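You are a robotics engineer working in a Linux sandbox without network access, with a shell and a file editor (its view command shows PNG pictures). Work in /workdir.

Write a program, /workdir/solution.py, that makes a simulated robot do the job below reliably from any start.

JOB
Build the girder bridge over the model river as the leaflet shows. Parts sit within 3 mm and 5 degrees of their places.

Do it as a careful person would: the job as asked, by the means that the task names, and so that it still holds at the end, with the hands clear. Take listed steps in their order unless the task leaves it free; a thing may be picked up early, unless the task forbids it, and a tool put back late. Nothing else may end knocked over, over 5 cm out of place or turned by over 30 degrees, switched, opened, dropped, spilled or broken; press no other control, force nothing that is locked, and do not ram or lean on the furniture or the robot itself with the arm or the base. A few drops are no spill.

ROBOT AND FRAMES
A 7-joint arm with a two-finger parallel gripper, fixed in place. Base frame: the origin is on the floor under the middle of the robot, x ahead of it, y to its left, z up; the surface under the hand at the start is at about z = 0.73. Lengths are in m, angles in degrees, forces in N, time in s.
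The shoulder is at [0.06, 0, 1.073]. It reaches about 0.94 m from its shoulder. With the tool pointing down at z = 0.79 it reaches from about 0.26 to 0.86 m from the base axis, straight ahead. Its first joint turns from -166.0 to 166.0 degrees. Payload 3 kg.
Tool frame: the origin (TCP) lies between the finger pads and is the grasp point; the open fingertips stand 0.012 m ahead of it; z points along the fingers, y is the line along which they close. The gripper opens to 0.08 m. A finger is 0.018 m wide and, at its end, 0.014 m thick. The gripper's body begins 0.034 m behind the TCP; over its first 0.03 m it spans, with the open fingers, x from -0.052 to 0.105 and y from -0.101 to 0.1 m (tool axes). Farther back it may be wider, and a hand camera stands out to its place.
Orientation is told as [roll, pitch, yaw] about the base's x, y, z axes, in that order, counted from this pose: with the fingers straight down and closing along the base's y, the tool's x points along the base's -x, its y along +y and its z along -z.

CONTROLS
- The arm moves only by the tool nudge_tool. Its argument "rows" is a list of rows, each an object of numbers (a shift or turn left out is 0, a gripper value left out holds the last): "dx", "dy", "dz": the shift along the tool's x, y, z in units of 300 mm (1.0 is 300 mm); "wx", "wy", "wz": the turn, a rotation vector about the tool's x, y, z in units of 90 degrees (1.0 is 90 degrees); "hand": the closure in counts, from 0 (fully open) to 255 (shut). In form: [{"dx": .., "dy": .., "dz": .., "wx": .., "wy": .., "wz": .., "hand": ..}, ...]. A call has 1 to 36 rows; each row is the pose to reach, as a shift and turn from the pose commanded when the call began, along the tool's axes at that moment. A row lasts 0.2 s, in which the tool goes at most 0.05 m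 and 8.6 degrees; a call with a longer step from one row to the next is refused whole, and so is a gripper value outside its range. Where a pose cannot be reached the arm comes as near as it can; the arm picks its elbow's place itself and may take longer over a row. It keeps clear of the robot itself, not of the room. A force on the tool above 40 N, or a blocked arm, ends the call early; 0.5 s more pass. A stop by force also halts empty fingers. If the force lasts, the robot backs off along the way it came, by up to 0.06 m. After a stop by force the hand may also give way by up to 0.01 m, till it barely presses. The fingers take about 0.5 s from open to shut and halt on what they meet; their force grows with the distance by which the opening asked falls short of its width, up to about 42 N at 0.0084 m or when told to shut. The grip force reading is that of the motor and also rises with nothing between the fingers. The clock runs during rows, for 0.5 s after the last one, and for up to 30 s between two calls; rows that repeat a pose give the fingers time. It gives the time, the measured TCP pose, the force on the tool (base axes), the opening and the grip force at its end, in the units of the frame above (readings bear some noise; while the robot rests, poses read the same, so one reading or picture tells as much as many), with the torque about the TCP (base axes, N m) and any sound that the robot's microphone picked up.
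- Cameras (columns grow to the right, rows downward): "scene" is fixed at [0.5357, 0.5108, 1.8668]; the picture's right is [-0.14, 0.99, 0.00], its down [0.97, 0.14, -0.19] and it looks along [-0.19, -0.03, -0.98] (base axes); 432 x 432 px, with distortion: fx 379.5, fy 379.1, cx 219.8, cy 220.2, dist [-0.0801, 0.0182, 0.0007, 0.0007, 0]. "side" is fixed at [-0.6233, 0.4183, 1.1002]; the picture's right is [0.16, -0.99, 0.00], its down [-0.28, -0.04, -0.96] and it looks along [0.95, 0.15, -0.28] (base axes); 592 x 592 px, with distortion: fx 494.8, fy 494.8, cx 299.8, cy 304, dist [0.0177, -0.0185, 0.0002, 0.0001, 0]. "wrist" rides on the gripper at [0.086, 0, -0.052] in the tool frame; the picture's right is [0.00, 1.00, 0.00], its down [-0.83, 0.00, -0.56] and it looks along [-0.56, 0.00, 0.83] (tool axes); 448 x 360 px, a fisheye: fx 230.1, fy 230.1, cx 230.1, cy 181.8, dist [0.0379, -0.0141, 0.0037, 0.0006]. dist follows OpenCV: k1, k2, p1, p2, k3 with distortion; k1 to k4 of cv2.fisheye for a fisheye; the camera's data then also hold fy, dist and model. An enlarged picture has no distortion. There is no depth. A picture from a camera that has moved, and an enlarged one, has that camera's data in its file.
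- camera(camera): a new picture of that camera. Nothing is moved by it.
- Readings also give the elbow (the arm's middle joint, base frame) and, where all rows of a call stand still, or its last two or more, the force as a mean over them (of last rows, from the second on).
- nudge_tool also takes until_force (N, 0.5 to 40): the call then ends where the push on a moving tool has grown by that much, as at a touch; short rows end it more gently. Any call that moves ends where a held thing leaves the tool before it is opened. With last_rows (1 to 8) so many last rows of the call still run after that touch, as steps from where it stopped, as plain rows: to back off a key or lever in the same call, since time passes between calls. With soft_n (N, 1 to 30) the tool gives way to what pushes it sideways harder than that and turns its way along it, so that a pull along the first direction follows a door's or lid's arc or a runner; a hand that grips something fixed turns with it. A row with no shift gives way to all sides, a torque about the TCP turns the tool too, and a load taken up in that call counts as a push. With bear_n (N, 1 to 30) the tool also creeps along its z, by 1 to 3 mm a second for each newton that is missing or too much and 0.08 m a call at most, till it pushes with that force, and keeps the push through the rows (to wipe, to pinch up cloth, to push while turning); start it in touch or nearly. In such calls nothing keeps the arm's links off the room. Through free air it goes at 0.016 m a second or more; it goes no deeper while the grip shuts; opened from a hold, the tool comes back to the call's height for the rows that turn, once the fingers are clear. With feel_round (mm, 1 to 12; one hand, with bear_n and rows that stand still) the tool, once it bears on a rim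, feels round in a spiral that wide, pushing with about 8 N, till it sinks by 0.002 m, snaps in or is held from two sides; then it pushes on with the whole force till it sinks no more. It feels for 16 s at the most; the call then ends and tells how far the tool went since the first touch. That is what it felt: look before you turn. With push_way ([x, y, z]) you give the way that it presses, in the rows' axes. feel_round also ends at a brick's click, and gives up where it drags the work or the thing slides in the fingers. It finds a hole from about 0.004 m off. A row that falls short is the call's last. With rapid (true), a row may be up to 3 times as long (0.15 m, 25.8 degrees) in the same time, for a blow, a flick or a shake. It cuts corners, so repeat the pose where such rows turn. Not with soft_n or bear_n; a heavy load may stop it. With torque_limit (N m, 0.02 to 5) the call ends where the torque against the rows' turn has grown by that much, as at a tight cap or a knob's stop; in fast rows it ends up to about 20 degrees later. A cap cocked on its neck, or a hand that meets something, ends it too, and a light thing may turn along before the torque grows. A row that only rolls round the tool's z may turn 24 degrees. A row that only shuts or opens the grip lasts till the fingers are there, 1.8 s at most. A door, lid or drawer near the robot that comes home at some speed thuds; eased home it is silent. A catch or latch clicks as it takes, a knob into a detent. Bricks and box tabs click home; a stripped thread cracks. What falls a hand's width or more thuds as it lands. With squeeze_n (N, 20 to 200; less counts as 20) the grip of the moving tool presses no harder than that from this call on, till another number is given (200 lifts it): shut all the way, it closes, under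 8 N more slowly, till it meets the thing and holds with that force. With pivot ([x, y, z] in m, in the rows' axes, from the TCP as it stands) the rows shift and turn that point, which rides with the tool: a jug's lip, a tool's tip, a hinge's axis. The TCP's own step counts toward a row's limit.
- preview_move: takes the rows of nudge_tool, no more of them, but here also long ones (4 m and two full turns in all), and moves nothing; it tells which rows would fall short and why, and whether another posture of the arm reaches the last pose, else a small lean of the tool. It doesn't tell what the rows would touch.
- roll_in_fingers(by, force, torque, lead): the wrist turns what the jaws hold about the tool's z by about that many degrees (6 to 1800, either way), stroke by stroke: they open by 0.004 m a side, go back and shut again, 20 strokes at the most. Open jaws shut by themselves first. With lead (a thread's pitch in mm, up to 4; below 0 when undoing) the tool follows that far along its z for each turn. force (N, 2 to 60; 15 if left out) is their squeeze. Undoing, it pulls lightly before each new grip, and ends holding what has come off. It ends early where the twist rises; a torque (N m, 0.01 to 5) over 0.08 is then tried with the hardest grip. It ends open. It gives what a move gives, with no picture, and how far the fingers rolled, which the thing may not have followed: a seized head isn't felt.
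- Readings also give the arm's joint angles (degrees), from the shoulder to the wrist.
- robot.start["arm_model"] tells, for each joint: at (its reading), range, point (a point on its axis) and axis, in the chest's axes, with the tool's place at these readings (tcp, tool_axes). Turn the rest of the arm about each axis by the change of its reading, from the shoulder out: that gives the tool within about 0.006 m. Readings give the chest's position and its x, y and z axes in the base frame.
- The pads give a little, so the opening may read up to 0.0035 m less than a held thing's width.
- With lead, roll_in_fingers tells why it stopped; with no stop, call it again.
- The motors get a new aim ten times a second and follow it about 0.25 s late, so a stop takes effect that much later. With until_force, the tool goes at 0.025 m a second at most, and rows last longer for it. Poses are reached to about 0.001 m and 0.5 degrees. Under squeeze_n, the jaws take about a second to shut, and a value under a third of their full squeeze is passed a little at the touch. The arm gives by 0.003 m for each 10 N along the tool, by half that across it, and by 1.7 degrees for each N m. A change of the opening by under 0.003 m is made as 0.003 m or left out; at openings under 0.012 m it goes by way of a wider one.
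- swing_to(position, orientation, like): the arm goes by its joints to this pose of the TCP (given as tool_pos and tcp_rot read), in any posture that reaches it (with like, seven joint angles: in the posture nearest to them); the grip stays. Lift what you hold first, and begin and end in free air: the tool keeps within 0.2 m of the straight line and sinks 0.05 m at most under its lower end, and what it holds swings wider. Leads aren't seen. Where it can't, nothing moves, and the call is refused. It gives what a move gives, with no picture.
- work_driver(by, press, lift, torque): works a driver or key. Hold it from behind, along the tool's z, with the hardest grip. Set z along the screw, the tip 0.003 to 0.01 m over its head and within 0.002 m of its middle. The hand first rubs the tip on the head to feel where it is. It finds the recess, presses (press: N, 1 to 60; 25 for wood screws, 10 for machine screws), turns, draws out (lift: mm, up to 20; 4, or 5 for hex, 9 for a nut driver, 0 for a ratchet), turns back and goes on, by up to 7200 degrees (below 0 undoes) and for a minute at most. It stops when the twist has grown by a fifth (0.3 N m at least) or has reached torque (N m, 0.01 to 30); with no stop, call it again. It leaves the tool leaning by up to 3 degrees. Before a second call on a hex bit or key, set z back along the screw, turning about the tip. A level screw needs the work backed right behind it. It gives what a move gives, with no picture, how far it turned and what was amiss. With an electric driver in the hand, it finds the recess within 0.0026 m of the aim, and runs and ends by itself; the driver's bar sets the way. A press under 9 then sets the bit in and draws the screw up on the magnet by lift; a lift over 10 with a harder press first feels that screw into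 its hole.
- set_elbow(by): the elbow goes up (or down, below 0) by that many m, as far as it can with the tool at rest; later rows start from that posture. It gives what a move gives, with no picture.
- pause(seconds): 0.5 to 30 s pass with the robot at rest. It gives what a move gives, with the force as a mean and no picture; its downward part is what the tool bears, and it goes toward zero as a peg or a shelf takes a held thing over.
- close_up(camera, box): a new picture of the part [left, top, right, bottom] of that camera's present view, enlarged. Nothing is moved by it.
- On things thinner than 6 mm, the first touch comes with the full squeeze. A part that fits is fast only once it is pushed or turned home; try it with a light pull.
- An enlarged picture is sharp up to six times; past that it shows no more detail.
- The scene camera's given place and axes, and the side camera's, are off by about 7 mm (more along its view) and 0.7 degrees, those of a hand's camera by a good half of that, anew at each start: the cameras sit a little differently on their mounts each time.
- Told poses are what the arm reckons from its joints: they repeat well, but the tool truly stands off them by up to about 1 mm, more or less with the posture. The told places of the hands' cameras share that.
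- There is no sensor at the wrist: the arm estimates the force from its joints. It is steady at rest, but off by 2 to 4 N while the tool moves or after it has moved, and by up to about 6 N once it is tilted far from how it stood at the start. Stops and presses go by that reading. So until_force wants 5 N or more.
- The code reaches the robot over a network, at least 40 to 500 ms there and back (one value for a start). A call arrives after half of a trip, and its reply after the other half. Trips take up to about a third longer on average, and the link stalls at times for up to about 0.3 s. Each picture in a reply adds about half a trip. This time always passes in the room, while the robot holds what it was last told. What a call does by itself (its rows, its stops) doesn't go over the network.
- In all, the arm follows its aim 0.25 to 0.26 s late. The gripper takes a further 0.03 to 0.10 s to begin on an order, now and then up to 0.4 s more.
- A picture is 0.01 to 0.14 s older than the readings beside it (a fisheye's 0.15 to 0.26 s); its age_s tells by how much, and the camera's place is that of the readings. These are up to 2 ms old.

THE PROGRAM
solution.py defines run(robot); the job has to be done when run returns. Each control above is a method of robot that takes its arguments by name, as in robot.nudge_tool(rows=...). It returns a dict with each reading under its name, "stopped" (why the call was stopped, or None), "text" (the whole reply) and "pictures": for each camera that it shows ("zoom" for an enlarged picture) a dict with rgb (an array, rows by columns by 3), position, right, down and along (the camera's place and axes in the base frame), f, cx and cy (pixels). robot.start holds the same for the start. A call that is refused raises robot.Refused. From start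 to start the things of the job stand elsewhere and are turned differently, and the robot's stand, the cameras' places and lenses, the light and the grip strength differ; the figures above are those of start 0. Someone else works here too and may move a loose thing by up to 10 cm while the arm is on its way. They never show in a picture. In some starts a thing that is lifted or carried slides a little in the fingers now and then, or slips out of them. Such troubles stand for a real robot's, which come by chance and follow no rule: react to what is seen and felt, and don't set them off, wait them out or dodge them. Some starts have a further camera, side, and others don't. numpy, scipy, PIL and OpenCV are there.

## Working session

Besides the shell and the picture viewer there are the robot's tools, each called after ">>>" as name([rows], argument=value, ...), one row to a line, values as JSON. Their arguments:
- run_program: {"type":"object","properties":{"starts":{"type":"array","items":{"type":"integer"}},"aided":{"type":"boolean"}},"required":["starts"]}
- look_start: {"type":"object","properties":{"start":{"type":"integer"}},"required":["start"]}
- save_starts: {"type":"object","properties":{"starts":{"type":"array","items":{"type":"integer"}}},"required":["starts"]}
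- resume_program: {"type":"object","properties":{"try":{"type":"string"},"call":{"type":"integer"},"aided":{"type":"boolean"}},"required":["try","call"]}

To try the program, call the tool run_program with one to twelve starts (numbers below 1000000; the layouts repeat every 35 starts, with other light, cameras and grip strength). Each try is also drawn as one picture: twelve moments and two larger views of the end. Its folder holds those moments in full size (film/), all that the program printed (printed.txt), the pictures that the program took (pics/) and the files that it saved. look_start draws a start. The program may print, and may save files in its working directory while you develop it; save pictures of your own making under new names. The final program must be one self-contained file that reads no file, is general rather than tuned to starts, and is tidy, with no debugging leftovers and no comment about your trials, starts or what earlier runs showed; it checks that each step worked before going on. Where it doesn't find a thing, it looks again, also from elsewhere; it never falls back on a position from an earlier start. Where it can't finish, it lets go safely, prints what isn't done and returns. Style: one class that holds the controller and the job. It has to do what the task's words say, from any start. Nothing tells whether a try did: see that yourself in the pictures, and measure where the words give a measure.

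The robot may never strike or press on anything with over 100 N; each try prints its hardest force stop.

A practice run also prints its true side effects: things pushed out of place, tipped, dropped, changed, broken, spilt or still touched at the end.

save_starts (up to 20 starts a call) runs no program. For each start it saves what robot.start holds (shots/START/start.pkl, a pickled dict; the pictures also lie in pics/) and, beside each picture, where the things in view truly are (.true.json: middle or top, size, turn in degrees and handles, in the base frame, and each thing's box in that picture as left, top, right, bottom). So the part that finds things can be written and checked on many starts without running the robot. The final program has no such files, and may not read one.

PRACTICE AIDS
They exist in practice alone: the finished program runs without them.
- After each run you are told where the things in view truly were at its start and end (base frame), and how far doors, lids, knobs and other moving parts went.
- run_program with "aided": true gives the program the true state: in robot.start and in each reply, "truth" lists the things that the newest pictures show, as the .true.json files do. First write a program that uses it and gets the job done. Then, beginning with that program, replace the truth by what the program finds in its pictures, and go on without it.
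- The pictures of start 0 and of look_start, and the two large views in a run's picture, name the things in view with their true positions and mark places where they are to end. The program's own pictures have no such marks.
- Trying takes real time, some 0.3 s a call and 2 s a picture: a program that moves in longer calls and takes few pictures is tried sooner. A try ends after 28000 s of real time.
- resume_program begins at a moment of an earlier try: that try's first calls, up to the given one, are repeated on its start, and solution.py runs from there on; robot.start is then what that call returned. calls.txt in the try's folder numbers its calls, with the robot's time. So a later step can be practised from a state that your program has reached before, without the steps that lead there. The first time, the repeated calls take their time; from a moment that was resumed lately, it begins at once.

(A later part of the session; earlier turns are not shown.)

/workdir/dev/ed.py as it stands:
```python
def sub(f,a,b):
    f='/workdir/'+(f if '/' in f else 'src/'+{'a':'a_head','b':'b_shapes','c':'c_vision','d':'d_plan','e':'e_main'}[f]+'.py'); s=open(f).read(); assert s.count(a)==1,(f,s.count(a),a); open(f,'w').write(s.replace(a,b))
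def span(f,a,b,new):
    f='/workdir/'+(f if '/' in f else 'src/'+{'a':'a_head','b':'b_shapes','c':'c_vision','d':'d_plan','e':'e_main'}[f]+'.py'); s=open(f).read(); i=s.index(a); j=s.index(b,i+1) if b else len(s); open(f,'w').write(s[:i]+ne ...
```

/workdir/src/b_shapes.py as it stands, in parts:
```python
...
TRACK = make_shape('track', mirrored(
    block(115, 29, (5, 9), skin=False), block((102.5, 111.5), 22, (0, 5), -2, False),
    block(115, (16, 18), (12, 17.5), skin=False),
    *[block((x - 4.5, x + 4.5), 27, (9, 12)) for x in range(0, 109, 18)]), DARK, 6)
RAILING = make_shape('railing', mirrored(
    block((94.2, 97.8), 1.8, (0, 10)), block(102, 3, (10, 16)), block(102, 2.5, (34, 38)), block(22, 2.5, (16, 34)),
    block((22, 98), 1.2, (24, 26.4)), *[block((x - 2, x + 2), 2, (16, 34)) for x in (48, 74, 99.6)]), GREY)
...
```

```bash
cd /workdir; cat src/a_head.py src/b_shapes.py
```

```text
"""Builds the girder bridge: piers, caps, girders, cross beams, track and railings.

Every thing is known by its shape. The wrist camera finds it by fitting the shape's
edges to pictures; the same shapes keep the hand clear of what stands around.
Lengths are in mm and angles in degrees, except where the robot is spoken to.
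"""
from functools import cache, partial
from itertools import islice, product
from types import SimpleNamespace as Record

import cv2
import numpy as np
from scipy.spatial.transform import Rotation

TABLE = 730.0
SHOULDER = np.array([60.0, 0.0, 1073.0])
X, Y, Z = np.eye(3)


# ---------------------------------------------------------------- poses

def frame(place=(0, 0, 0), axes=np.eye(3)):
    pose = np.eye(4)
    pose[:3, :3], pose[:3, 3] = axes, place
    return pose


def shift(x=0.0, y=0.0, z=0.0):
    return frame((x, y, z))


def turn(axis, degrees=1.0):
    vector = np.multiply(axis, degrees, dtype=float)
    return frame(axes=Rotation.from_rotvec(vector, degrees=True).as_matrix())


def inv(pose):
    return np.linalg.inv(pose)


def apply(pose, points):
    return points @ pose[:3, :3].T + pose[:3, 3]


def step_of(pose):
    """The shift and the rotation vector that make up a pose."""
    return np.r_[pose[:3, 3], Rotation.from_matrix(pose[:3, :3]).as_rotvec(degrees=True)]


def pose_of(step):
    return frame(step[:3]) @ turn(step[3:])


def gap(first, second):
    """The distance and the angle between two poses."""
    step = step_of(inv(first) @ second)
    return np.linalg.norm(step[:3]), np.linalg.norm(step[3:])


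def heading(vector):
    return np.degrees(np.arctan2(vector[1], vector[0]))


def levelled(pose):
    """The level pose on the table with the same place and heading."""
    return shift(*pose[:2, 3], TABLE) @ turn(Z, heading(pose[:, 0]))


def wrap(degrees):
    return (degrees + 180) % 360 - 180


def unit(vectors):
    return vectors / (np.linalg.norm(vectors, axis=-1, keepdims=True) + 1e-12)


def without(items, unwanted):
    return [item for item in items if item is not unwanted]


# ---------------------------------------------------------------- shapes

def block(x, y, z, chamfer=0.0, skin=True):
    """A box. A single number spans both sides; the chamfer is on top, or below if negative."""
    spans = [(-s, s) if np.isscalar(s) else s for s in (x, y, z)]
    low, high = np.array(spans, float).T
    return Record(low=low, high=high, chamfer=chamfer, skin=skin)


def mirrored(*blocks):
    """The blocks with their mirror images in x and y."""
    found = {}
    for b, sx, sy in product(blocks, (1, -1), (1, -1)):
        ends = np.sort([b.low * (sx, sy, 1), b.high * (sx, sy, 1)], axis=0)
        found[tuple(ends.flat)] = block(*ends.T, b.chamfer, b.skin)
    return list(found.values())


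def planes_of(b):
    """Rows (n, d) such that n.p <= d inside the block."""
    up, end = (1, b.high[2]) if b.chamfer >= 0 else (-1, -b.low[2])
    rows = [np.r_[s * axis, max(s * axis @ b.low, s * axis @ b.high)]
            for axis, s in product((X, Y, Z), (1, -1))]
    rows += [(row + (0, 0, up, end - abs(b.chamfer))) / 2 ** 0.5 for row in rows[:4]]
    return np.array(rows)


def edges_of(b):
    """The edges of a block and of its chamfer, as pairs of points."""
    cut = abs(b.chamfer)
    levels = [(b.low[2], 0), (b.high[2], 0)]
    if b.chamfer > 0:
        levels[1:] = [(b.high[2] - cut, 0), (b.high[2], cut)]
    elif b.chamfer < 0:
        levels[:1] = [(b.low[2], cut), (b.low[2] + cut, 0)]
    rings = []
    for z, inset in levels:
        (x0, y0), (x1, y1) = b.low[:2] + inset, b.high[:2] - inset
        rings.append(np.array([(x0, y0, z), (x1, y0, z), (x1, y1, z), (x0, y1, z)]))
    edges = [pair for ring in rings for pair in zip(ring, np.roll(ring, 1, axis=0))]
    return edges + [pair for lower, upper in zip(rings, rings[1:]) for pair in zip(lower, upper)]


def inside(planes, points):
    return (points @ planes[..., :3].transpose(0, 2, 1) <= planes[:, None, :, 3]).all(2).any(0)


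def make_solid(blocks):
    """A union of blocks, as far as it hides other things or stands in the way."""
    lows, highs = np.array([b.low for b in blocks]), np.array([b.high for b in blocks])
    low, high = lows.min(0), highs.max(0)
    return Record(lows=lows, highs=highs, low=low, high=high, middle=(low + high) / 2,
                  vertices=np.array([list(product(*zip(b.low, b.high))) for b in blocks]),
                  planes=np.array([planes_of(b) for b in blocks]))


def edge_points(blocks, planes, spacing, holes):
    """Points on the creases of a union of blocks and on the rims of its holes, with their directions."""
    points, ways = [], []
    for start, end in (edge for b in blocks for edge in edges_of(b)):
        length = np.linalg.norm(end - start)
        count = int(np.ceil(length / spacing)) + (length < 6) if length > 3 else 0
        points += [start + (end - start) * (k + 0.5) / count for k in range(count)]
        ways += [(end - start) / length] * count
    points, first = np.unique(np.round(points, 3), axis=0, return_index=True)
    ways = np.array(ways)[first]
    across = unit(np.cross(ways, (0.3, 0.5, 0.7)))
    filled = sum(inside(planes, points + 0.2 * (np.cos(a) * across + np.sin(a) * np.cross(ways, across)))
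                 for a in np.arange(24) * np.pi / 12)
    crease = (abs(filled - 12) > 1) & (filled < 23)
    points, ways = list(points[crease]), list(ways[crease])
    for (x, z, radius), side, angle in product(holes, (1, -1), np.arange(12) * np.pi / 6):
        points.append((side * x + radius * np.cos(angle), radius * np.sin(angle), z))
        ways.append((-np.sin(angle), np.cos(angle), 0))
    return np.array(points), np.array(ways)


def skin_points(blocks, planes, spacing):
    """Points on the bare faces of the blocks that carry the thing's colour, with their normals."""
    points, normals = [], []
    for b, axis, side in product([b for b in blocks if b.skin], range(3), (0, 1)):
        counts = np.ceil((b.high - b.low) / spacing).astype(int)
        for share in product(*[[side] if k == axis else (np.arange(n) + 0.5) / n for k, n in enumerate(counts)]):
            points.append(b.low + (b.high - b.low) * share)
            normals.append(np.eye(3)[axis] * (2 * side - 1))
    points, normals = np.array(points), np.array(normals)
    bare = ~inside(planes, points + 0.2 * normals)
    return points[bare], normals[bare]


def make_shape(name, blocks, tint, spacing=3.0, holes=()):
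    """A solid that can also be recognised: by its edges and by its tint."""
    shape = make_solid(blocks)
    shape.name, shape.tint = name, tint
    shape.points, shape.ways = edge_points(blocks, shape.planes, spacing, holes)
    shape.skin, shape.normals = skin_points(blocks, shape.planes, 4 * spacing)
    return shape


def with_edges(shape, index):
    """The shape with these of its edge points only."""
    return Record(**{**vars(shape), 'points': shape.points[index], 'ways': shape.ways[index]})


def assembly(things):
    """One shape for the edges of several (shape, pose) pairs that stand square to each other."""
    whole = Record(name='bridge', middle=np.zeros(3), low=np.full(3, -200), high=np.full(3, 200))
    whole.points = np.vstack([apply(pose, shape.points) for shape, pose in things])
    whole.ways = np.vstack([shape.ways @ pose[:3, :3].T for shape, pose in things])
    whole.planes = np.vstack([shape.planes * (1, 1, 1, -1) @ inv(pose) * (1, 1, 1, -1) for shape, pose in things])
    return whole


# A tint holds the ranges of log(red / green), log(blue / green) and log(green), less those of wood.
GREEN = (-1.0, -0.25), (-1.5, 0.0), (-1.5, 1.5)
RED = (0.4, 2.0), (-0.2, 0.4), (-2.0, 0.5)
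BLUE = (-0.6, -0.26), (0.36, 0.9), (-1.8, 0.2)
GREY = (-0.34, -0.11), (0.18, 0.45), (-0.6, 2.0)
CREAM = (-0.3, -0.11), (0.07, 0.21), (-0.4, 2.0)
WOOD = (-0.08, 0.15), (-0.25, 0.12), (-1.0, 1.0)
DARK = (-0.1, 0.3), (-0.1, 0.35), (-3.0, -0.6)

# Each part lies along its x, is gripped across its y and has its lowest point at z = 0.
BASE = make_shape('base', mirrored(
    block((60, 145), 65, (0, 15)), block(60, 65, (0, 15), skin=False),
    block((63.5, 68.5), 45.5, (15, 24), 1.8, False), block((101.5, 106.5), 45.5, (15, 24), 1.8, False),
    block((63.5, 106.5), (40.5, 45.5), (15, 24), 1.8, False)), GREEN, 6)
PIER = make_shape('pier', mirrored(
    block(40, 16.1, (0.5, 45.6)), block((10.2, 15.8), 2.8, (45.6, 54.2), skin=False)), GREY)
CAP = make_shape('cap', mirrored(
    block(45, 19, (0, 10)), block((22.5, 26.5), 14, (10, 17), 1.3), block((33.5, 37.5), 14, (10, 17), 1.3)),
    CREAM, holes=[(13, 10, 3.4)])
GIRDER = make_shape('girder', mirrored(
    block(115, 3, (6, 30)), block((104.5, 114), 3, (0, 6), -2), block(25.5, 3, (30, 38), 1.4),
    block((38.5, 89.5), 3, (30, 38), 1.4), block((102.5, 115), 3, (30, 38), 1.4)), RED)
BEAM = make_shape('cross beam', mirrored(
    block(26.5, 6, (0, 5)), block(36, 6, (5, 14)), block((33.5, 36), 6, (0, 5)),
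    block((29.5, 36), 6, (14, 20), 1.3), block((36, 52), 6, (0, 20))), BLUE, holes=[(45, 20, 2.8)])
TRACK = make_shape('track', mirrored(
    block(115, 29, (5, 9), skin=False), block((102.5, 111.5), 22, (0, 5), -2, False),
    block(115, (16, 18), (12, 17.5), skin=False),
    *[block((x - 4.5, x + 4.5), 27, (9, 12)) for x in range(0, 109, 18)]), DARK, 6)
RAILING = make_shape('railing', mirrored(
    block((94.2, 97.8), 1.8, (0, 10)), block(102, 3, (10, 16)), block(102, 2.5, (34, 38)), block(22, 2.5, (16, 34)),
    block((22, 98), 1.2, (24, 26.4)), *[block((x - 2, x + 2), 2, (16, 34)) for x in (48, 74, 99.6)]), GREY)
BEVELLED_RAILING = make_shape('railing', [
    block(102, 3.1, (10.25, 16), 0.25), block(102, 2.1, (16, 34), 0.25), block(102, 2.6, (34.25, 38), 0.25)], GREY, 0.8)
RAILING_ENDS = with_edges(BEVELLED_RAILING, abs(BEVELLED_RAILING.points[:, 0]) > 101)
BOARD = make_shape('board', [
    block(125, 155, (0, 8)), block(121, (149, 155), (8, 26)),
    *[block((x - 10, x + 10), (66, 82), (8, 19)) for x in (-96, 96)],
    *[block((x - 5, x + 5), (y - 3, y + 3), (8, 22)) for x in (-85, 85) for y in (109.5, 122.5)]], WOOD, 8)
LEAFLET = make_shape('leaflet', [block(210, (0, 297), (-2, 0))], GREY, 12)
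LEAFLET_LEAN = shift(z=8) @ turn(X, 60)
WALL = make_solid([block(2000, (0, 500), (0, 2000))])
TABLE_TOP = make_solid([block(2000, 2000, (-500, 0))])
```

```bash
cd /workdir; cp -r src src_v10; python - <<'E'
import sys; sys.path.insert(0,'/workdir/dev')
from ed import sub
sub('d', """    both = np.concatenate(flanks)
    return [(both.max(), 5.4 if shape is TRACK and roll % 180 == 0 else min(np.ptp(both) - 1.5, 20))]
""", """    both = np.concatenate(flanks)
    # A railing's top bar must not get behind the pads, where it may wedge.
    deepest = 18.5 if shape is RAILING and roll == 0 else 20
    return [(both.max(), 5.4 if shape is TRACK and roll % 180 == 0 else min(np.ptp(both) - 1.5, deepest))]
""")
E
cat dev/footer.py; cat dev/sum.py; cat runs/043_start2002/printed.txt; ls runs | tail -20
```

```text
# ======== development logging ========
import pickle as _pk, time as _tm, sys as _sys, traceback as _tb
np.set_printoptions(suppress=True, linewidth=200, formatter={'float': lambda v: f'{v:.1f}'.replace('-0.0', '0.0').removesuffix('.0')})
_LOG = open('log.txt', 'w', buffering=1); _PICS = []; _FITS = []; _T0 = _tm.time()
def _say(*a): print(f'[{_tm.time()-_T0:5.0f}]', *a, file=_LOG)
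_mv = make_view
def make_view(picture, *a):
    v = _mv(picture, *a); v.id = len(_PICS) - 1; return v
def _ps(p):
    e = Rotation.from_matrix(p[:3, :3]).as_euler('xyz', degrees=True); return f'{p[:3,3].round(1)}{e.round(1)}'
class _Proxy:
    def __init__(s, r): s._r = r; s.start = r.start; s.Refused = r.Refused; s.n = 0; s.b = None
    def __getattr__(s, name):
        f = getattr(s._r, name)
        def call(**kw):
            r = f(**kw); s.n += 1
            if name == 'close_up':
                b = s.b
                _PICS.append(dict(pic=dict(r['pictures']['zoom'], rgb=cv2.imencode('.png', r['pictures']['zoom']['rgb'])[1]), call=s.n, truth=r.get('truth'), tool=camera_of(r['pictures']['zoom']) @ inv(b.camera_on_hand), width=b.opening, mount=b.mount.copy(), where=_sys._getframe(2).f_code.co_name, t=_tm.time()-_T0))
                _say(f'  #{s.n} pic {len(_PICS)-1} creep', step_of(inv(b.tool) @ _PICS[-1]['tool']) if kw['camera'] == 'wrist' else '')
            elif name == 'preview_move':
                if r.get('would fall short'): _say(f'  #{s.n} preview', r['text'][:300].replace('\n', ' '))
            else:
                M = frame(np.multiply(r['tool_pos'], 1000), Rotation.from_euler('xyz', r['tcp_rot'], degrees=True).as_matrix() @ TOOL_DOWN)
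                if 'rows' not in kw: s.C = M
                else: s.C = s.C @ pose_of(np.array([kw['rows'][-1].get(k, 0) for k in ('dx', 'dy', 'dz', 'wx', 'wy', 'wz')]) * ([300] * 3 + [90] * 3))
                e = step_of(inv(s.C) @ M)
                if r['stopped']: s.C = M
                _say(f"  #{s.n} {name[:5]} {len(kw.get('rows', []))} {[k[:5] for k in kw if k != 'rows']} t={r['t']}", M[:3, 3].round(1), r['tcp_rot'], 'e', e.round(1), 'F', np.round(r['wrist_force']), 'w', round(r['width'] * 1000, 1), 'q', np.round(r['joint angles'][1:]), (r['stopped'] or '')[:70])
            return r
        return call
def _state(b):
    return dict(base=None if b.base is None else b.base.copy(), boards=[p.copy() for p in b.boards], loose=[(p.shape.name, p.pose.copy()) for p in b.loose], built=[(s.shape.name, s.place) for s in b.built],
                held=b.held and (b.held.shape.name, b.held.pose.copy()), tool=b.tool.copy(), mount=b.mount.copy(), room=[(getattr(s, 'name', 'wall'), p) for s, p in b.room_things[1:]])
_fit = fit
def fit(shape, pose, views, *a, **k):
    r = _fit(shape, pose, views, *a, **k)
    _FITS.append((views[-1].id, shape.name, r.pose, r.match, r.count, r.support, pose)); return r
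_BEST = [None]; _bf = best_fit; _fh = fit_held
def fit_held(shape, hold, tool, views, *a):
    r = _fh(shape, hold, tool, views, *a); _BEST[0] = (0, shape.name, r.pose, r.match, r.count, r.support, tool @ hold); return r
def best_fit(shape, starts, *a, **k):
    r = _bf(shape, starts, *a, **k); _BEST[0] = (0, shape.name, r.pose, r.match, r.count, r.merit, starts[0]); _BEST.append(_BEST[0]); return r
def _wrap(name):
    f = getattr(BridgeBuilder, name)
    def g(b, *a, **k):
        before = [(p.shape.name, p.pose) for p in b.loose]; n = len(_FITS); held = b.held and b.held.pose.copy(); base = None if b.base is None else b.base.copy()
        if name in ('search', 'set_down', 'recover', 'rescan', 'untangle'): _say('==', name, len(b.built))
        del _BEST[1:]
        if name == 'advance': _say('== complete', b.pending[0].shape.name, len(b.built))
        try:
            r = f(b, *a, **k)
        except Exception as e:
            if not getattr(e, 'seen', 0): e.seen = 1; _say('!!', name, e, [round(float(x[3]), 2) for x in _FITS[n:]][:8])
            raise
        finally:
            if _PICS and name in ('locate', 'check_base', 'check_hold', 'misfit', 'survey_board', 'calibrate', 'take_stock'): _PICS[-1]['state'] = _state(b)
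        F = _FITS[n:]
        if name == 'advance': _FITS.clear()
        pass; best = _BEST[0] if F else None
        if name == 'check_hold': _say('  hold', step_of(b.held.pose @ inv(held)), f'm={best[3]:.2f}/{best[5]:.2f} n={best[4]}')
        if name == 'check_base': _say('  base', step_of(inv(base) @ b.base), f'm={max(x[3] for x in F):.2f}')
        if name in ('locate', 'misfit') and best:
            for best in _BEST[1:]: _say(' ', name, best[1], round(float(r), 2), step_of(inv(best[6]) @ best[2]), _ps(best[2]), f'm={best[3]:.2f}/{best[5]:.2f} n={best[4]}')
        if name == 'plan_for' and r: _say('  plan', f'{r.cost:.2f}', 'grasp', _ps(r.grasp), 'open', r.opening, 'direct' if r.step else 'clear' if r.rough else 'berth')
        if name == 'calibrate': _say('  mount', step_of(b.mount), _ps(b.base), f'm={F[-1][3]:.2f}')
        if name in ('survey', 'rescan'):
            for p in b.loose:
                if name == 'survey' or not any(n == p.shape.name and gap(q, p.pose)[0] < 4 for n, q in before): _say('  loose', p.shape.name, _ps(p.pose), round(getattr(p, 'score', 0), 2))
            if name == 'rescan':
                for t in _PICS[-1]['truth'] or []:
                    key = t['name'].split()[-1]
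                    if key in ('pier', 'cap', 'girder', 'beam', 'railing', 'deck') and not any(np.linalg.norm(apply(q, s.middle) - np.multiply(t['centre'], 1000)) < 5 for s, q in b.things()): _say('  ?? UNKNOWN', key, t['centre'], t['yaw'], t['tilt'])
            for s, p in (b.room_things[1:] + [(BOARD, p) for p in b.boards]) * (name == 'survey'): _say('  fixed', getattr(s, 'name', 'wall'), _ps(p))
        return r
    setattr(BridgeBuilder, name, g)
for _n in ('untangle', 'advance', 'search', 'rescan', 'set_down', 'recover', 'check_hold', 'check_base', 'locate', 'misfit', 'plan_for', 'calibrate', 'survey', 'survey_board', 'take_stock', 'approach', 'pick', 'build_in', 'go'): _wrap(_n)
def run(robot):
    p = _Proxy(robot); b = p.b = BridgeBuilder(p); p.C = b.tool.copy()
    try:
        _DEV(b) if '_DEV' in globals() else b.run()
    except Exception:
        _say(_tb.format_exc()); print(_tb.format_exc()[-200:])
    finally:
        _pk.dump((_PICS, []), open('log.pkl', 'wb')); _say('end')
_rec = BridgeBuilder.recover; _NREC = {}
def _recover(b, **k):
    n = len(b.built); _NREC[n] = _NREC.get(n, 0) + 1
    if _NREC[n] > 5: raise KeyError('dev abort: too many troubles on one step')
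    return _rec(b, **k)
BridgeBuilder.recover = _recover
_lg = BridgeBuilder.let_go
def _let_go(b):
    held = b.held; pose = b.tool @ held.pose; _lg(b)
    if slender(held.shape) and abs(pose[2, 0]) > 0.9 and _PICS[-1]['truth']:
        b.photograph(NEAR)
        _say('  STOOD?', held.shape.name, f'believed tilt {np.degrees(np.arcsin(pose[2, 1])):.1f}', apply(pose, held.shape.middle), [(t['centre'], t['tilt']) for t in _PICS[-1]['truth'] if held.shape.name in t['name']])
BridgeBuilder.let_go = _let_go
_ft = BridgeBuilder.footing
def _footing(b, views):
    r = _ft(b, views); _say('  footing deck', r[1].round(1), 'base', step_of(inv(b.base) @ r[0]), 'railing', (inv(r[0]) @ b.tool @ b.held.pose)[:3, 3] if b.held else ''); return r
BridgeBuilder.footing = _footing
import sys,glob,re
for d in sorted(glob.glob(f'/workdir/runs/{sys.argv[1]}*'),key=lambda d:int(d.split('start')[-1])):
    L=open(d+'/log.txt').read().split('\n'); cur=''
    print('##',d.split('/')[-1],'layout',int(d.split('start')[-1])%35,L[-2][:8], open(d+'/printed.txt').read().strip().split('\n')[-1][:70])
    n=0
    for i,l in enumerate(L):
        if '== complete' in l: cur=l.split('complete ')[1]
        if '!!' in l or 'Error' in l:
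            n+=1
            if n<=int(sys.argv[2] if sys.argv[2:] else 4): print(f'   {i+1} [{cur}]',re.sub(r'np.float64|; the commanded.*one','',l[8:])[:150])
    if n>4: print('   ...',n)
Trouble: the railing does not seem to sit right.
Trouble: the fingers met something beside the railing.
Trouble: the railing is not where it was.
Trouble: the fingers did not close on the railing.
Trouble: the fingers met something beside the railing.
Trouble: there is no way to grip the railing.
Trouble: the railing is not where it was.
Trouble: the fingers met something beside the railing.
Trouble: there is no way to grip the railing.
Trouble: there is no way to grip the railing.
Trouble: there is no way to grip the railing.
Trouble: there is no way to grip the railing.
Trouble: the railing is not where it was.
Trouble: there is no way to grip the railing.
Trouble: there is no way to grip the railing.
Not built in: railing.
041_start1067
041_start1068
041_start1077
042_start1007
042_start1013
042_start1015
042_start1053
043_start2000
043_start2001
043_start2002
043_start2003
043_start2004
043_start2005
043_start2006
043_start2007
043_start2008
043_start2009
044_start2002
045_start2002
046_start2002
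```

```bash
cd /workdir; cat src/c_vision.py; cat dev/offline.py
```

```text
# ---------------------------------------------------------------- seeing

OPPONENT = np.array([[0.33, 0.34, 0.33], [1.2, -1.2, 0], [0.5, 0.5, -1.0]], np.float32)

# Doubts: shifts along and turns about three axes.
ON_TABLE = (20, 20, 0.5, 0.1, 0.1, 10)
LYING = (10, 10, 3, 4, 4, 10)
FALLEN = (10, 10, 6, 8, 8, 10)
SLID = (3, 3, 0.5, 0.05, 0.05, 0.2)
IN_HAND = (1.5, 0.5, 1.5, 0.4, 1, 0.4)
UNMOVED = (1.5, 1.5, 1, 0.7, 0.7, 0.7)


def camera_of(picture):
    axes = Rotation.from_matrix(np.array([picture[k] for k in ('right', 'down', 'along')]).T).as_matrix()
    return frame(np.multiply(picture['position'], 1000), axes)


def make_view(picture, mount=np.eye(4)):
    """A pinhole picture with its camera (corrected by 'mount'), its colour slopes and its tints."""
    told = camera_of(picture)
    rgb = picture['rgb'].astype(np.float32)
    fine, soft = (cv2.GaussianBlur(rgb, (0, 0), sigma) for sigma in (0.7, 2.0))
    red, green, blue = np.log(fine + 8).transpose(2, 0, 1)
    tints = np.dstack([red - green, blue - green, green])
    wood = tints[(red - green > 0.05) & (red - green < 0.5) & (blue - green < -0.22)]
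    tints -= np.median(wood, axis=0) if len(wood) > 2000 else (0.18, -0.36, 4.8)
    return Record(told=told, camera=told @ mount, f=picture['f'], centre=np.array([picture['cx'], picture['cy']]),
                  size=len(rgb), light=soft + 14, tints=tints, hand=[],
                  du=cv2.Sobel(fine, -1, 1, 0) / 8, dv=cv2.Sobel(fine, -1, 0, 1) / 8)


def project(view, points):
    """Pixels and depths of points given in the base frame."""
    local = (points - view.camera[:3, 3]) @ view.camera[:3, :3]
    depth = np.maximum(local[..., 2], 1.0)
    return local[..., :2] / depth[..., None] * view.f + view.centre, depth


def sample(image, pixels):
    grid = pixels.reshape(len(pixels), -1, 2).astype(np.float32)
    values = cv2.remap(image, grid, None, cv2.INTER_LINEAR, borderMode=cv2.BORDER_CONSTANT)
    return values.reshape(pixels.shape[:-1] + image.shape[2:])


def hidden(points, eye, things):
    """Which points lie behind one of the things, (shape, pose) pairs, as seen from the eye."""
    covered = np.zeros(len(points), bool)
    for shape, pose in things:
        local, source = apply(inv(pose), points), apply(inv(pose), eye)
        rays = unit(local - source)
        to_middle = shape.middle - source
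        aside = np.linalg.norm(np.cross(rays, to_middle), axis=1)
        near = np.flatnonzero(~covered & (aside < np.linalg.norm(shape.high - shape.middle)))
        normals, bounds = shape.planes[..., :3].reshape(-1, 3), shape.planes[..., 3].ravel() - 0.08
        for some in np.array_split(near, len(near) * len(bounds) // 100000 + 1):
            rate = normals @ (source - local[some]).T + 1e-9
            reach = ((bounds[:, None] - normals @ local[some].T) / rate).reshape(len(shape.planes), 10, len(some))
            entering = rate.reshape(reach.shape) < 0
            enter, leave = np.where(entering, reach, 0).max(1), np.where(entering, 1, reach).min(1)
            covered[some] = (enter < leave).any(0)
    return covered


def in_sight(view, points, things):
    pixels, depth = project(view, points)
    seen = (depth > 20) & (pixels > 3).all(1) & (pixels < view.size - 4).all(1)
    seen[seen] = ~hidden(points[seen], view.camera[:3, 3], things + view.hand)
    return seen


def likeness(tints, tint):
    """1 where the colour lies in the tint's range, fading to 0 outside it."""
    low, high = np.array(tint, np.float32).T
    outside = np.maximum(np.maximum(low - tints, tints - high), 0)
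    return np.exp(-(outside ** 2).sum(-1) / 0.05 ** 2)


def evidence(contrast):
    return contrast ** 2 / (contrast ** 2 + 0.05 ** 2)


def find_edges(view, pixels, normals, spread):
    """Looks along the normals for edges; gives the likely offset to one, and the belief in it."""
    pitch = 0.5 if spread < 3 else 1.0
    count = int((2.5 * spread + 1) / pitch) + 1
    offsets = np.arange(-count, count + 1) * pitch
    lines = pixels[:, None] + offsets[:, None] * normals[:, None]
    du, dv, light = (sample(image, lines) for image in (view.du, view.dv, view.light))
    nu, nv = normals.T[..., None, None].astype(np.float32)
    across, along = du * nu + dv * nv, dv * nu - du * nv
    height = np.linalg.norm(across @ OPPONENT.T, axis=2)
    before, here, after = height[:, :-2], height[:, 1:-1], height[:, 2:]
    peak = (here > before) & (here >= after)
    place = offsets[1:-1] + peak * pitch * 0.5 * (before - after) / np.minimum(before + after - 2 * here, -1e-6)
    contrast = [np.linalg.norm(slope / (light + 1) @ OPPONENT.T, axis=2)[:, 1:-1] for slope in (across, along)]
    weight = peak * evidence(np.maximum(contrast[0] - contrast[1], 0)) * np.exp(-0.5 * (place / spread) ** 2)
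    total = weight.sum(1)
    return (weight ** 2 * place).sum(1) / ((weight ** 2).sum(1) + 1e-9), np.minimum(total, weight.max(1))


def visible_edges(view, shape, pose, others):
    points, ways = apply(pose, shape.points), shape.ways @ pose[:3, :3].T
    sideways = np.linalg.norm(np.cross(ways, unit(points - view.camera[:3, 3])), axis=1) > 0.2
    return np.flatnonzero(sideways & in_sight(view, points, [(shape, pose), *others]))


def edge_equations(view, points, ways, about, spread):
    """Pixel offsets of edge points, their weights, and how they change with a step of the
    thing (along the axes of the pose 'about') and with a step of the camera."""
    pixels, depth = project(view, points)
    normals = unit((project(view, points + 0.1 * ways)[0] - pixels) @ [[0, 1], [-1, 0]])
    width = np.clip(spread * view.f / np.median(depth), 1.0, 14.0)
    offsets, belief = find_edges(view, pixels, normals, width)
    lean = -((pixels - view.centre) * normals).sum(1, keepdims=True)
    slope = np.hstack([view.f * normals, lean]) / depth[:, None] @ view.camera[:3, :3].T
    rates = []
    for pose in (about, view.camera):
        twist = np.radians(np.cross(points - pose[:3, 3], slope))
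        rates.append(np.hstack([slope @ pose[:3, :3], twist @ pose[:3, :3]]))
    return offsets, belief, width, np.hstack([rates[0], -rates[1]])


def fit(shape, pose, views, doubt, spread=3.0, axes=None, others=(), mount_doubt=None):
    """Moves a shape until its edges lie on those of the pictures.

    'pose' is where it is expected and 'doubt' by how much that may be off (three shifts and
    three turns along 'axes', the base's if left out). 'spread' is how far to look for the
    edges. With 'mount_doubt', the camera's place on the hand is corrected in the same fit.
    The result's match tells how well its edges show on average, and its support how much
    more they show in sum than edges would by chance.
    """
    about = frame(apply(pose, shape.middle)) if axes is None else axes
    mount = inv(views[0].told) @ views[0].camera
    stiffness = np.r_[doubt, mount_doubt if mount_doubt else [1e-6] * 6] ** -2.0
    state = np.zeros(12)
    spreads = np.r_[np.geomspace(spread, 0.3, max(2, int(2.5 * np.log2(spread / 0.3)))), 0.3, 0.3]
    for turn_number, spread in enumerate(spreads):
        moved = about @ pose_of(state[:6])
        now = moved @ inv(about) @ pose
        if turn_number in (0, len(spreads) // 2):
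            chosen = [visible_edges(view, shape, now, others) for view in views]
        matrix, vector, beliefs = np.diag(stiffness), -stiffness * state, [np.zeros(0)]
        for view, index in zip(views, chosen):
            if mount_doubt:
                view.camera = view.told @ mount @ pose_of(state[6:])
            if len(index):
                offsets, belief, width, rates = edge_equations(
                    view, apply(now, shape.points[index]), shape.ways[index] @ now[:3, :3].T,
                    frame(moved[:3, 3], about[:3, :3]), spread)
                weights = belief * min(1, 80 / len(index)) / (0.25 + 0.15 * width ** 2)
                matrix += rates.T * weights @ rates
                vector += rates.T @ (weights * offsets)
                beliefs.append(belief)
        state += np.linalg.solve(matrix, vector)
    beliefs = np.concatenate(beliefs)
    return Record(shape=shape, pose=about @ pose_of(state[:6]) @ inv(about) @ pose, count=len(beliefs),
                  match=beliefs.sum() / (len(beliefs) + 1), support=(beliefs - 0.25).sum() / len(shape.points),
                  mount=mount @ pose_of(state[6:]))


def top_and_ring(shape, pose):
    """Points on the coloured faces that look up, and points in a ring just around them."""
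    top = shape.skin[shape.normals @ pose[2, :3] > 0.4]
    up = (abs(pose[2, :3]) / (shape.high - shape.low)).argmax()
    shares = np.array([s for s in product(np.linspace(-1, 1, 5), repeat=3) if s[up] == 0 and max(np.abs(s)) == 1])
    ring = shape.middle + shares * (shape.high - shape.middle + 6)
    ring[:, up] = top[:, up].mean() if len(top) else 0
    return apply(pose, top), apply(pose, ring)


def colour_match(view, shape, pose, others=()):
    """How well the shape's tint shows on it and not around it, where no other thing accounts for it."""
    eye, alike, total = view.camera[:3, 3], [thing for thing in others if thing[0].tint is shape.tint], 0
    for points, sign in zip(top_and_ring(shape, pose), (1, -0.6)):
        points = points[in_sight(view, points, [(shape, pose), *others])]
        if len(points):
            pixels = project(view, points)[0]
            # Wood in a glare looks as pale as the palest parts.
            glare = (sample(view.light, pixels)[:, 1] > 260) & (sign < 0)
            weights = 1 - 0.8 * (glare | hidden(3 * points - 2 * eye, eye, alike))
            total += sign * np.mean(weights * likeness(sample(view.tints, pixels), shape.tint))
    return total


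def best_fit(shape, starts, views, doubt, spreads=(2,), axes=None, others=()):
    """The best of the fits from several starts, of which the first is the expected pose.

    Its score tells how well its edges and its colour show; its merit, by which rival fits
    are ranked, also counts how many edges it accounts for.
    """
    results = [fit(shape, start, views, doubt, spread, axes, others) for start, spread in product(starts, spreads)]
    for result in results:
        result.colour = np.mean([colour_match(view, shape, result.pose, others) for view in views])
        result.score = result.match * result.colour
        result.merit = result.support / len(views) * (0.3 + max(result.colour, 0))
    return max(results, key=lambda result: result.merit * (1 - 0.008 * sum(gap(result.pose, starts[0]))))


def end_face_match(view, pose):
    """Whether the face of a railing's near end would show at this pose, and how nearly in one colour."""
    eye = apply(inv(pose), view.camera[:3, 3])
    face = np.array([*product([np.sign(eye[0]) * RAILING.high[0]], (-1, 1), (11.5, 13, 14.5, 19, 25, 31, 36))])
    tints = sample(view.tints, project(view, apply(pose, face))[0][None])[0]
    unlike = np.minimum(abs(tints - np.median(tints, axis=0)).sum(1) / 0.3, 1).mean()
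    return (heading((abs(eye) - RAILING.high)[[2, 0]]) > 10) * max(1 - 2.5 * unlike, 0.1)


def fit_held(shape, hold, tool, views, credit=lambda pose: 1):
    """The best fit of a part that was last seen at 'hold' in the tool's frame, and may have slid between the pads."""
    # Only the edges that run from pad to pad show such a slide well, so they count several times.
    telling = abs(shape.ways @ hold[1, :3]) > 0.9
    shape = with_edges(shape, np.repeat(np.arange(len(telling)), np.where(telling, 4, 1)))

    def tries(pose, *slides):
        return [fit(shape, tool @ shift(x, 0, z) @ turn(Y, pitch) @ pose, views, IN_HAND, 1.2, tool)
                for x, z, pitch in product(*slides)]

    def worth(result):
        slide, shown = sum(gap(tool, result.pose @ inv(hold))), min(result.count / (results[0].count + 1) + 0.2, 1)
        return max(result.match - 0.25, 0.01) * shown * (1 - 0.008 * slide) * credit(result.pose)

    results = tries(hold, (0, 4, -4), (0, 4), (0, 3, -3, 6, -6))
    if max(results, key=worth).match < 0.47:
        results += tries(hold, (0, 5, -5, 10, -10), (0, 4, 8), (0, 5, -5, 9, -9, 13, -13))
    results += tries(inv(tool) @ max(results, key=worth).pose, (0, 1.7, -1.7), (0, 1.5, -1.5), (0.5, -0.5))
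    return max(results, key=worth)


def swung(shape, pose, vector):
    """The pose turned about the middle of the shape's body."""
    middle = (shape.skin.min(0) + shape.skin.max(0)) / 2
    return pose @ frame(middle) @ turn(vector) @ frame(-middle)


def resting(shape, roll, pitch, height):
    """The pose of a shape that is rolled and pitched, with its lowest point at a height over the origin."""
    tipped = turn(Y, pitch) @ turn(X, roll)
    return shift(*-apply(tipped, shape.middle)[:2], height - apply(tipped, shape.vertices)[..., 2].min()) @ tipped


def plan_maps(view, grid, level):
    """The picture laid out on a level grid: edge evidence in eight directions, and the tints."""
    fine = cv2.resize(grid, None, fx=2, fy=2)
    pixels = project(view, np.dstack([fine, np.full(fine.shape[:2], level)]))[0].astype(np.float32)
    du, dv = (sample(slope / view.light @ OPPONENT.T, pixels) for slope in (view.du, view.dv))
    uu, uv, vv = ((a * b).sum(2) for a, b in ((du, du), (du, dv), (dv, dv)))
    east, north = (np.gradient(pixels, axis=k) for k in (1, 0))
    edges = []
    for angle in np.arange(8, dtype=np.float32) * np.pi / 8:
        u, v = unit(np.cos(angle) * east + np.sin(angle) * north).transpose(2, 0, 1)
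        along = u * u * uu + 2 * u * v * uv + v * v * vv
        contrast = np.maximum(np.sqrt(abs(uu + vv - along)) - np.sqrt(abs(along)), 0)
        edges.append(cv2.GaussianBlur(cv2.dilate(evidence(contrast), None), (0, 0), 1.0)[::2, ::2].copy())
    return edges, sample(view.tints, pixels[::2, ::2])


def sweep(shape, rest, grid, margin, layers_at, count):
    """Tries a resting shape at every heading and every inner place of a grid; gives the likeliest, with their votes."""
    points, ways = apply(rest, shape.points), shape.ways @ rest[:3, :3].T
    seen = ~hidden(points, np.array([0, 0, TABLE + 500]), [(shape, rest)]) & (abs(ways[:, 2]) < 0.6)
    choose = np.random.default_rng(0).permutation
    index = choose(np.flatnonzero(seen))[:80]
    top, ring = top_and_ring(shape, rest)
    top = choose(top)[:24]
    points, angles = np.vstack([points[index], top, ring]), heading(ways[index].T)
    weights = np.r_[[1 / len(index)] * len(index), [0.8 / max(len(top), 1)] * len(top), [-0.4 / len(ring)] * len(ring)]
    cell, size = grid[0, 1, 0] - grid[0, 0, 0], len(grid) - 2 * margin
    layers = [layers_at(level) for level in np.round(points[:, 2] / (4 * cell)) * 4 * cell]
    radius = np.linalg.norm(points[:, :2], axis=1).max()
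    best, best_yaw = np.zeros((2, size, size), np.float32)
    for yaw in np.arange(0, 180 if abs(rest[2, 2]) > 0.999 and not shape.middle[1] else 360, 115 * cell / radius):
        cells = np.round(apply(turn(Z, yaw), points)[:, :2] / cell).astype(int) + margin
        kinds = np.r_[np.round((angles + yaw) / 22.5).astype(int) % 8, [8] * (len(top) + len(ring))]
        total = np.zeros((size, size), np.float32)
        for (i, j), layer, kind, weight in zip(cells, layers, kinds, weights):
            cv2.scaleAdd(layer[kind][j:j + size, i:i + size], weight, total, total)
        best_yaw[total > best] = yaw
        np.maximum(best, total, out=best)
    found = []
    for _ in range(count):
        j, i = np.unravel_index(best.argmax(), best.shape)
        found.append((best[j, i], shift(*grid[j + margin, i + margin]) @ turn(Z, best_yaw[j, i]) @ rest))
        cv2.circle(best, (int(i), int(j)), 6, 0, -1)
    return found


def detect(views, shape, rests, centre, reach, cell=2.5, count=4, doubt=FALLEN, others=()):
    """Fits of the shape in pictures, the best first."""
    radius = max(np.linalg.norm(apply(rest, shape.vertices)[..., :2], axis=2).max() for rest in rests)
    margin = int((radius + 12) / cell) + 2
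    line = np.arange(-int(reach / cell) - margin, int(reach / cell) + margin + 1) * float(cell)
    grid = np.stack(np.meshgrid(centre[0] + line, centre[1] + line), axis=2)

    @cache
    def layers_at(level):
        edges, tints = zip(*[plan_maps(view, grid, level) for view in views])
        return [*np.mean(edges, axis=0), np.mean([likeness(tint, shape.tint) for tint in tints], axis=0)]

    guesses = [guess for rest in rests for guess in sweep(shape, rest, grid, margin, layers_at, count)]
    poses = []
    for vote, pose in sorted(guesses, key=lambda guess: -guess[0]):
        rivals = sum(np.linalg.norm(apply(pose, shape.middle) - apply(other, shape.middle)) < 25 for other in poses)
        if vote > 0.6 and rivals < 4 and len(poses) < 4 * count:
            poses.append(pose)
    results = [best_fit(shape, [pose], views, doubt, (0.6 * cell, 1.6 * cell), others=others) for pose in poses]
    results.sort(key=lambda result: -result.merit)
    return [one for k, one in enumerate(results) if all(max(gap(one.pose, better.pose)) > 3 for better in results[:k])]


def polish(found, views, others):
    """Tries a doubtful fit again, tilted and shifted a little."""
    if found.score > 0.48:
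        return found
    starts = [swung(found.shape, found.pose, vector) for vector in (0 * X, 14 * X, -14 * X, 3 * Y, -3 * Y)]
    aside = np.cross(Z, found.pose[:3, 0])
    starts += [frame(step) @ found.pose for step in (4 * Z, -4 * Z, 5 * aside, -5 * aside)]
    return best_fit(found.shape, starts, views, FALLEN, others=others)


def find_wall(view, board, side):
    """Where a wall meets the table beside a board (side: +1 or -1 along its x), or None."""
    best, wall = 0.45, None
    distances, along = np.arange(130, 600, 2.0), np.arange(-250, 151, 20.0)
    points = np.stack(np.broadcast_arrays(along[None] * -side, distances[:, None], 0.0), axis=2).reshape(-1, 3)
    for angle in range(-20, 21):
        axes = board @ turn(Z, angle - 90 * side)
        spots = apply(axes, points)
        seen = in_sight(view, spots, []).reshape(len(distances), -1)
        tints = sample(view.tints, project(view, spots)[0][None])[0]
        grey = (tints[:, 1] > 0.09).reshape(seen.shape) & seen
        for k in range(5, len(distances) - 40):
            beyond = grey[k:k + 40].sum() / (seen[k:k + 40].sum() + 30)
            step = (grey[k:k + 4].sum() - grey[k - 4:k].sum()) / (seen[k:k + 4].sum() + 5)
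            if beyond > 0.8 and step > best:
                best, wall = step, axes @ shift(0, distances[k] - 1, 0)
    return wall


import sys; sys.path.insert(0,'/workdir/dev')
from vis import *; from truth import truth
G=load(); globals().update({k:v for k,v in G.items() if not k.startswith('__')})
NAMES={'stone pier':(PIER,90),'pier cap':(CAP,90),'cross beam':(BEAM,90),'plate girder':(GIRDER,0),'bridge railing':(RAILING,0),'track deck':(TRACK,0),'river base':(BASE,0)}
def true_pose(t):
    """approximate: tilt direction unknown"""
    sh,dy=NAMES[t['name']]; c=np.array(t['centre'])*1000
    up=Y if t['tilt']>60 else Z
    p=shift(*c[:2])@turn(Z,t['yaw']+dy)@resting(sh,90*up[1],0,0)
    p[2,3]+=c[2]-apply(p,sh.middle)[2]
    return sh,p
class Fake:
    Refused=ValueError
    def __init__(s,i): s.start=pickle.load(open(f'/workdir/shots/{i}/start.pkl','rb'))
def world(i):
    b=BridgeBuilder(Fake(i)); T=truth(i); b.reachable=lambda tools:True
    for t in T:
        if t['name']=='river base': b.base=levelled(true_pose(t)[1])
        elif t['name'] in NAMES:
            sh,p=true_pose(t); b.loose.append(Record(shape=sh,pose=p,tilt=t['tilt'],score=.7))
            if sh is GIRDER: b.boards.append(board_under(p))
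        elif 'leaflet' in t['name']:
            b.room_things.append((LEAFLET,shift(*np.array(t['centre'])*1000)@turn(Z,t['yaw'])@shift(0,-96.5,-133)@LEAFLET_LEAN))
    r=min(b.boards,key=lambda p:heading(p[:3,3]-SHOULDER))
    s=np.sign(r[:3,0]@(r[:3,3]-b.base[:3,3]))
    b.room_things.append((WALL,r@turn(Z,-90*s)@shift(0,288,0)))
    return b
def ps(p):
    return f'{p[:3,3].round(1)}{Rotation.from_matrix(p[:3,:3]).as_euler("xyz",degrees=True).round(0)}'
SH={s.name:s for s in (BASE,PIER,CAP,GIRDER,BEAM,TRACK,RAILING,BOARD,LEAFLET)}; SH['wall']=WALL
def logs(run): return pickle.load(open(f'/workdir/runs/{run}/log.pkl','rb'))
def restore(st):
    b=BridgeBuilder(Fake(0)); b.reachable=lambda t:True; b.base=st['base']; b.boards=st['boards']; b.tool=st['tool']; b.mount=st['mount']
    b.loose=[Record(shape=SH[n],pose=p,score=.5) for n,p in st['loose']]; b.built=[s for s in STEPS if any(n==s.shape.name and np.allclose(p,s.place) for n,p in st['built'])]
    b.pending=[s for s in STEPS if not any(s is t for t in b.built)]
    b.room_things+=[(SH[n],p) for n,p in st['room']]
    if st['held']: b.held=Record(shape=SH[st['held'][0]],pose=st['held'][1])
    return b
def view_of(P):
    pic=P['pic'] if P['pic']['rgb'].ndim==3 else dict(P['pic'],rgb=cv2.imdecode(P['pic']['rgb'],1))
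    v=make_view(pic,P['mount']); v.hand=[(make_hand(P['width'],False),P['tool'])] if P['call']>1 else []; return v
def show(run,ids,out='/workdir/tmp/a.png',cols=3,scale=1,fits=False,bare=False):
    ims=[]
    for r,i in ([(run,i) for i in ids] if run else ids):
        P,F=logs(r); v=view_of(P[i]); st=next((P[k]['state'] for k in list(range(i,len(P)))+list(range(i,0,-1)) if 'state' in P[k])); b=restore(st)
        T=[t for t in b.things() if t[0] is not BOARD]+(b.load(P[i]['tool']) if b.held else [])
        if fits: T=[(SH[f[1]],f[2],f'{f[3]:.2f}',(0,0,255)) for f in F if f[0]==i and f[1] in SH]
        im=draw(G,v,[] if bare else T,scale,others=[] if fits else T); cv2.putText(im,f'{r} {i} {P[i]["where"]}',(3,12),0,.4,(0,255,255)); ims.append(im)
    tile(ims,cols,out)
if __name__=='__main__':
  for i in map(int,sys.argv[1:]) if sys.argv[1:] else range(35):
    b=world(i); out=[]; t0=time.time()
    for step in STEPS:
        for n in range(4):
            c=[p for p in b.loose if p.shape is step.shape]
            if not c: out.append('none'); b.built.append(step); break
            part=max(c,key=lambda part: part.pose[2, 2] - gap(part.pose, b.base @ step.place)[0] / 2000)
            plan=b.plan_for(part,step)
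            if not plan: out.append(f'FAIL:{step.shape.name}'); b.loose=[p for p in b.loose if p is not part]; b.built.append(step); break
            b.tool=plan.goal@plan.grasp
            pitch=np.degrees(np.arccos(-b.tool[2,2]))
            out.append(f'{step.shape.name[:2]}{"" if plan.step else "S"}:{plan.cost:.1f}'+(f'/p{pitch:.0f}' if pitch>1 else ''))
            if plan.step: b.loose=[p for p in b.loose if p is not part]; b.built.append(step); break
            part.pose=plan.goal
    print(i,' '.join(out),f'{time.time()-t0:.0f}s',flush=True)
```

```bash
cd /workdir; ls runs/043_start2002/pics/*.png | wc -l; sed -n 295,420p runs/043_start2002/calls.txt | cut -c1-110 | awk 'NR%1==0' | head -130 | tr '\n' ';' | cut -c1-3000; cat dev/m.py; cat dev/drops2.py | head -80
```

```text
260
295 425.4 s close_up;296 427.8 s nudge_tool;297 428.8 s nudge_tool;298 428.9 s close_up;299 431.1 s nudge_tool;300 432.7 s nudge_tool;301 432.8 s close_up;302 433.0 s preview_move;303 435.1 s nudge_tool;304 435.2 s close_up;305 439.0 s nudge_tool;306 439.8 s nudge_tool;307 439.9 s preview_move;308 442.7 s nudge_tool;309 442.8 s close_up;310 442.9 s preview_move;311 446.1 s nudge_tool;312 446.2 s close_up;313 476.3 s preview_move;314 476.6 s preview_move;315 480.6 s nudge_tool;316 480.7 s close_up;317 482.9 s nudge_tool;318 482.9 s close_up;319 484.5 s nudge_tool;320 486.9 s nudge_tool;321 488.1 s nudge_tool;322 490.1 s nudge_tool;323 490.2 s preview_move;324 493.6 s nudge_tool;325 493.6 s close_up;326 493.8 s preview_move;327 498.0 s nudge_tool;328 498.1 s close_up;329 517.7 s preview_move;330 517.9 s preview_move;331 520.9 s nudge_tool;332 521.0 s close_up;333 523.2 s nudge_tool;334 523.2 s close_up;335 524.9 s nudge_tool;336 526.4 s nudge_tool;337 526.5 s preview_move;338 531.7 s nudge_tool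;339 531.7 s close_up;340 531.9 s preview_move;341 536.1 s nudge_tool;342 536.2 s close_up;343 553.6 s preview_move;344 553.7 s preview_move;345 559.5 s nudge_tool;346 560.8 s nudge_tool;347 560.9 s close_up;348 563.1 s nudge_tool;349 563.2 s close_up;350 564.8 s nudge_tool;351 567.2 s nudge_tool;352 573.0 s nudge_tool;353 574.5 s nudge_tool;354 576.7 s nudge_tool;355 576.8 s preview_move;356 582.4 s nudge_tool;357 582.5 s close_up;358 582.6 s preview_move;359 586.8 s nudge_tool;360 586.9 s close_up;361 604.3 s preview_move;362 609.7 s nudge_tool;363 610.7 s nudge_tool;364 610.8 s close_up;365 611.0 s preview_move;366 615.2 s nudge_tool;367 615.2 s close_up;368 632.3 s preview_move;369 636.5 s nudge_tool;370 636.6 s close_up;371 636.7 s preview_move;372 640.9 s nudge_tool;373 641.0 s close_up;374 657.5 s preview_move;375 657.6 s preview_move;376 663.4 s nudge_tool;377 664.5 s nudge_tool;378 664.6 s close_up;379 666.9 s nudge_tool;380 666.9 s close_up;381 668.5 s nudge_tool;382 670.0 s nudge_tool;383 671.2 s nudge_tool;384 673.0 s nudge_tool;385 673.1 s preview_move;386 676.5 s nudge_tool;387 676.6 s close_up;388 676.7 s preview_move;389 680.9 s nudge_tool;390 681.0 s close_up;391 697.7 s preview_move;392 697.8 s preview_move;393 700.8 s nudge_tool;394 700.9 s close_up;395 703.1 s nudge_tool;396 703.2 s close_up;397 707.6 s nudge_tool;398 709.0 s nudge_tool;399 710.6 s nudge_tool;400 710.7 s preview_move;401 715.7 s nudge_tool;402 715.8 s close_up;403 715.9 s preview_move;404 720.1 s nudge_tool;405 720.2 s close_up;406 734.1 s preview_move;407 734.1 s preview_move;408 739.9 s nudge_tool;409 741.1 s nudge_tool;410 741.2 s close_up;411 743.4 s nudge_tool;412 743.5 s close_up;413 745.1 s nudge_tool;414 746.9 s nudge_tool;415 747.0 s preview_move;416 752.4 s nudge_tool;417 752.5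 s close_up;418 752.6 s preview_move;419 756.8 s nudge_tool;420 756.9 s close_up;
import sys,cv2,numpy as np
# usage: m.py out cols scale files...
out=sys.argv[1]; cols=int(sys.argv[2]); sc=float(sys.argv[3]); fs=sys.argv[4:]
ims=[cv2.imread(f) for f in fs]
ims=[cv2.resize(i,None,fx=sc,fy=sc,interpolation=cv2.INTER_CUBIC if sc>1 else cv2.INTER_AREA) for i in ims]
H=max(i.shape[0] for i in ims); W=max(i.shape[1] for i in ims)
rows=(len(ims)+cols-1)//cols
M=np.zeros((rows*H,cols*W,3),np.uint8)
for k,i in enumerate(ims):
    r,c=divmod(k,cols); M[r*H:r*H+i.shape[0],c*W:c*W+i.shape[1]]=i
    cv2.putText(M,fs[k].split('/')[-1][:-4],(c*W+3,r*H+14),0,0.45,(0,255,255),1)
cv2.imwrite(out,M)

# ======== practice: deliberate drops of girders and railings ========
_rng = np.random.default_rng(int(1e4 * abs(_tm.time() % 10)))
_DROPPED = set(); _TR = []
_go = BridgeBuilder.go
def _drop_go(b, poses, opening=None):
    names = [_sys._getframe(k).f_code.co_name for k in range(1, 5)]
    n = len(b.built)
    if b.held and slender(b.held.shape) and 'travel' in names and 'build_in' in names and n not in _DROPPED:
        _DROPPED.add(n)
        k = int(_rng.integers(1, int(0.55 * len(poses)) + 2)); name = b.held.shape.name
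        pre = poses[:max(k - 6, 0)]
        if pre: b.follow(pre)
        seq = poses[len(pre):k + 2]; rows = rows_of(b.tool, seq); rows[max(len(rows) - 3, 0)]['hand'] = 255 * (1 - (b.opening + 10) / 80)
        b.held = None; b.note(b.robot.nudge_tool(rows=rows)); b.focus = b.tool
        _say('** DROP', name, k, len(poses)); raise RuntimeError(f'drop {name}')
    return _go(b, poses, opening)
BridgeBuilder.go = _drop_go
```

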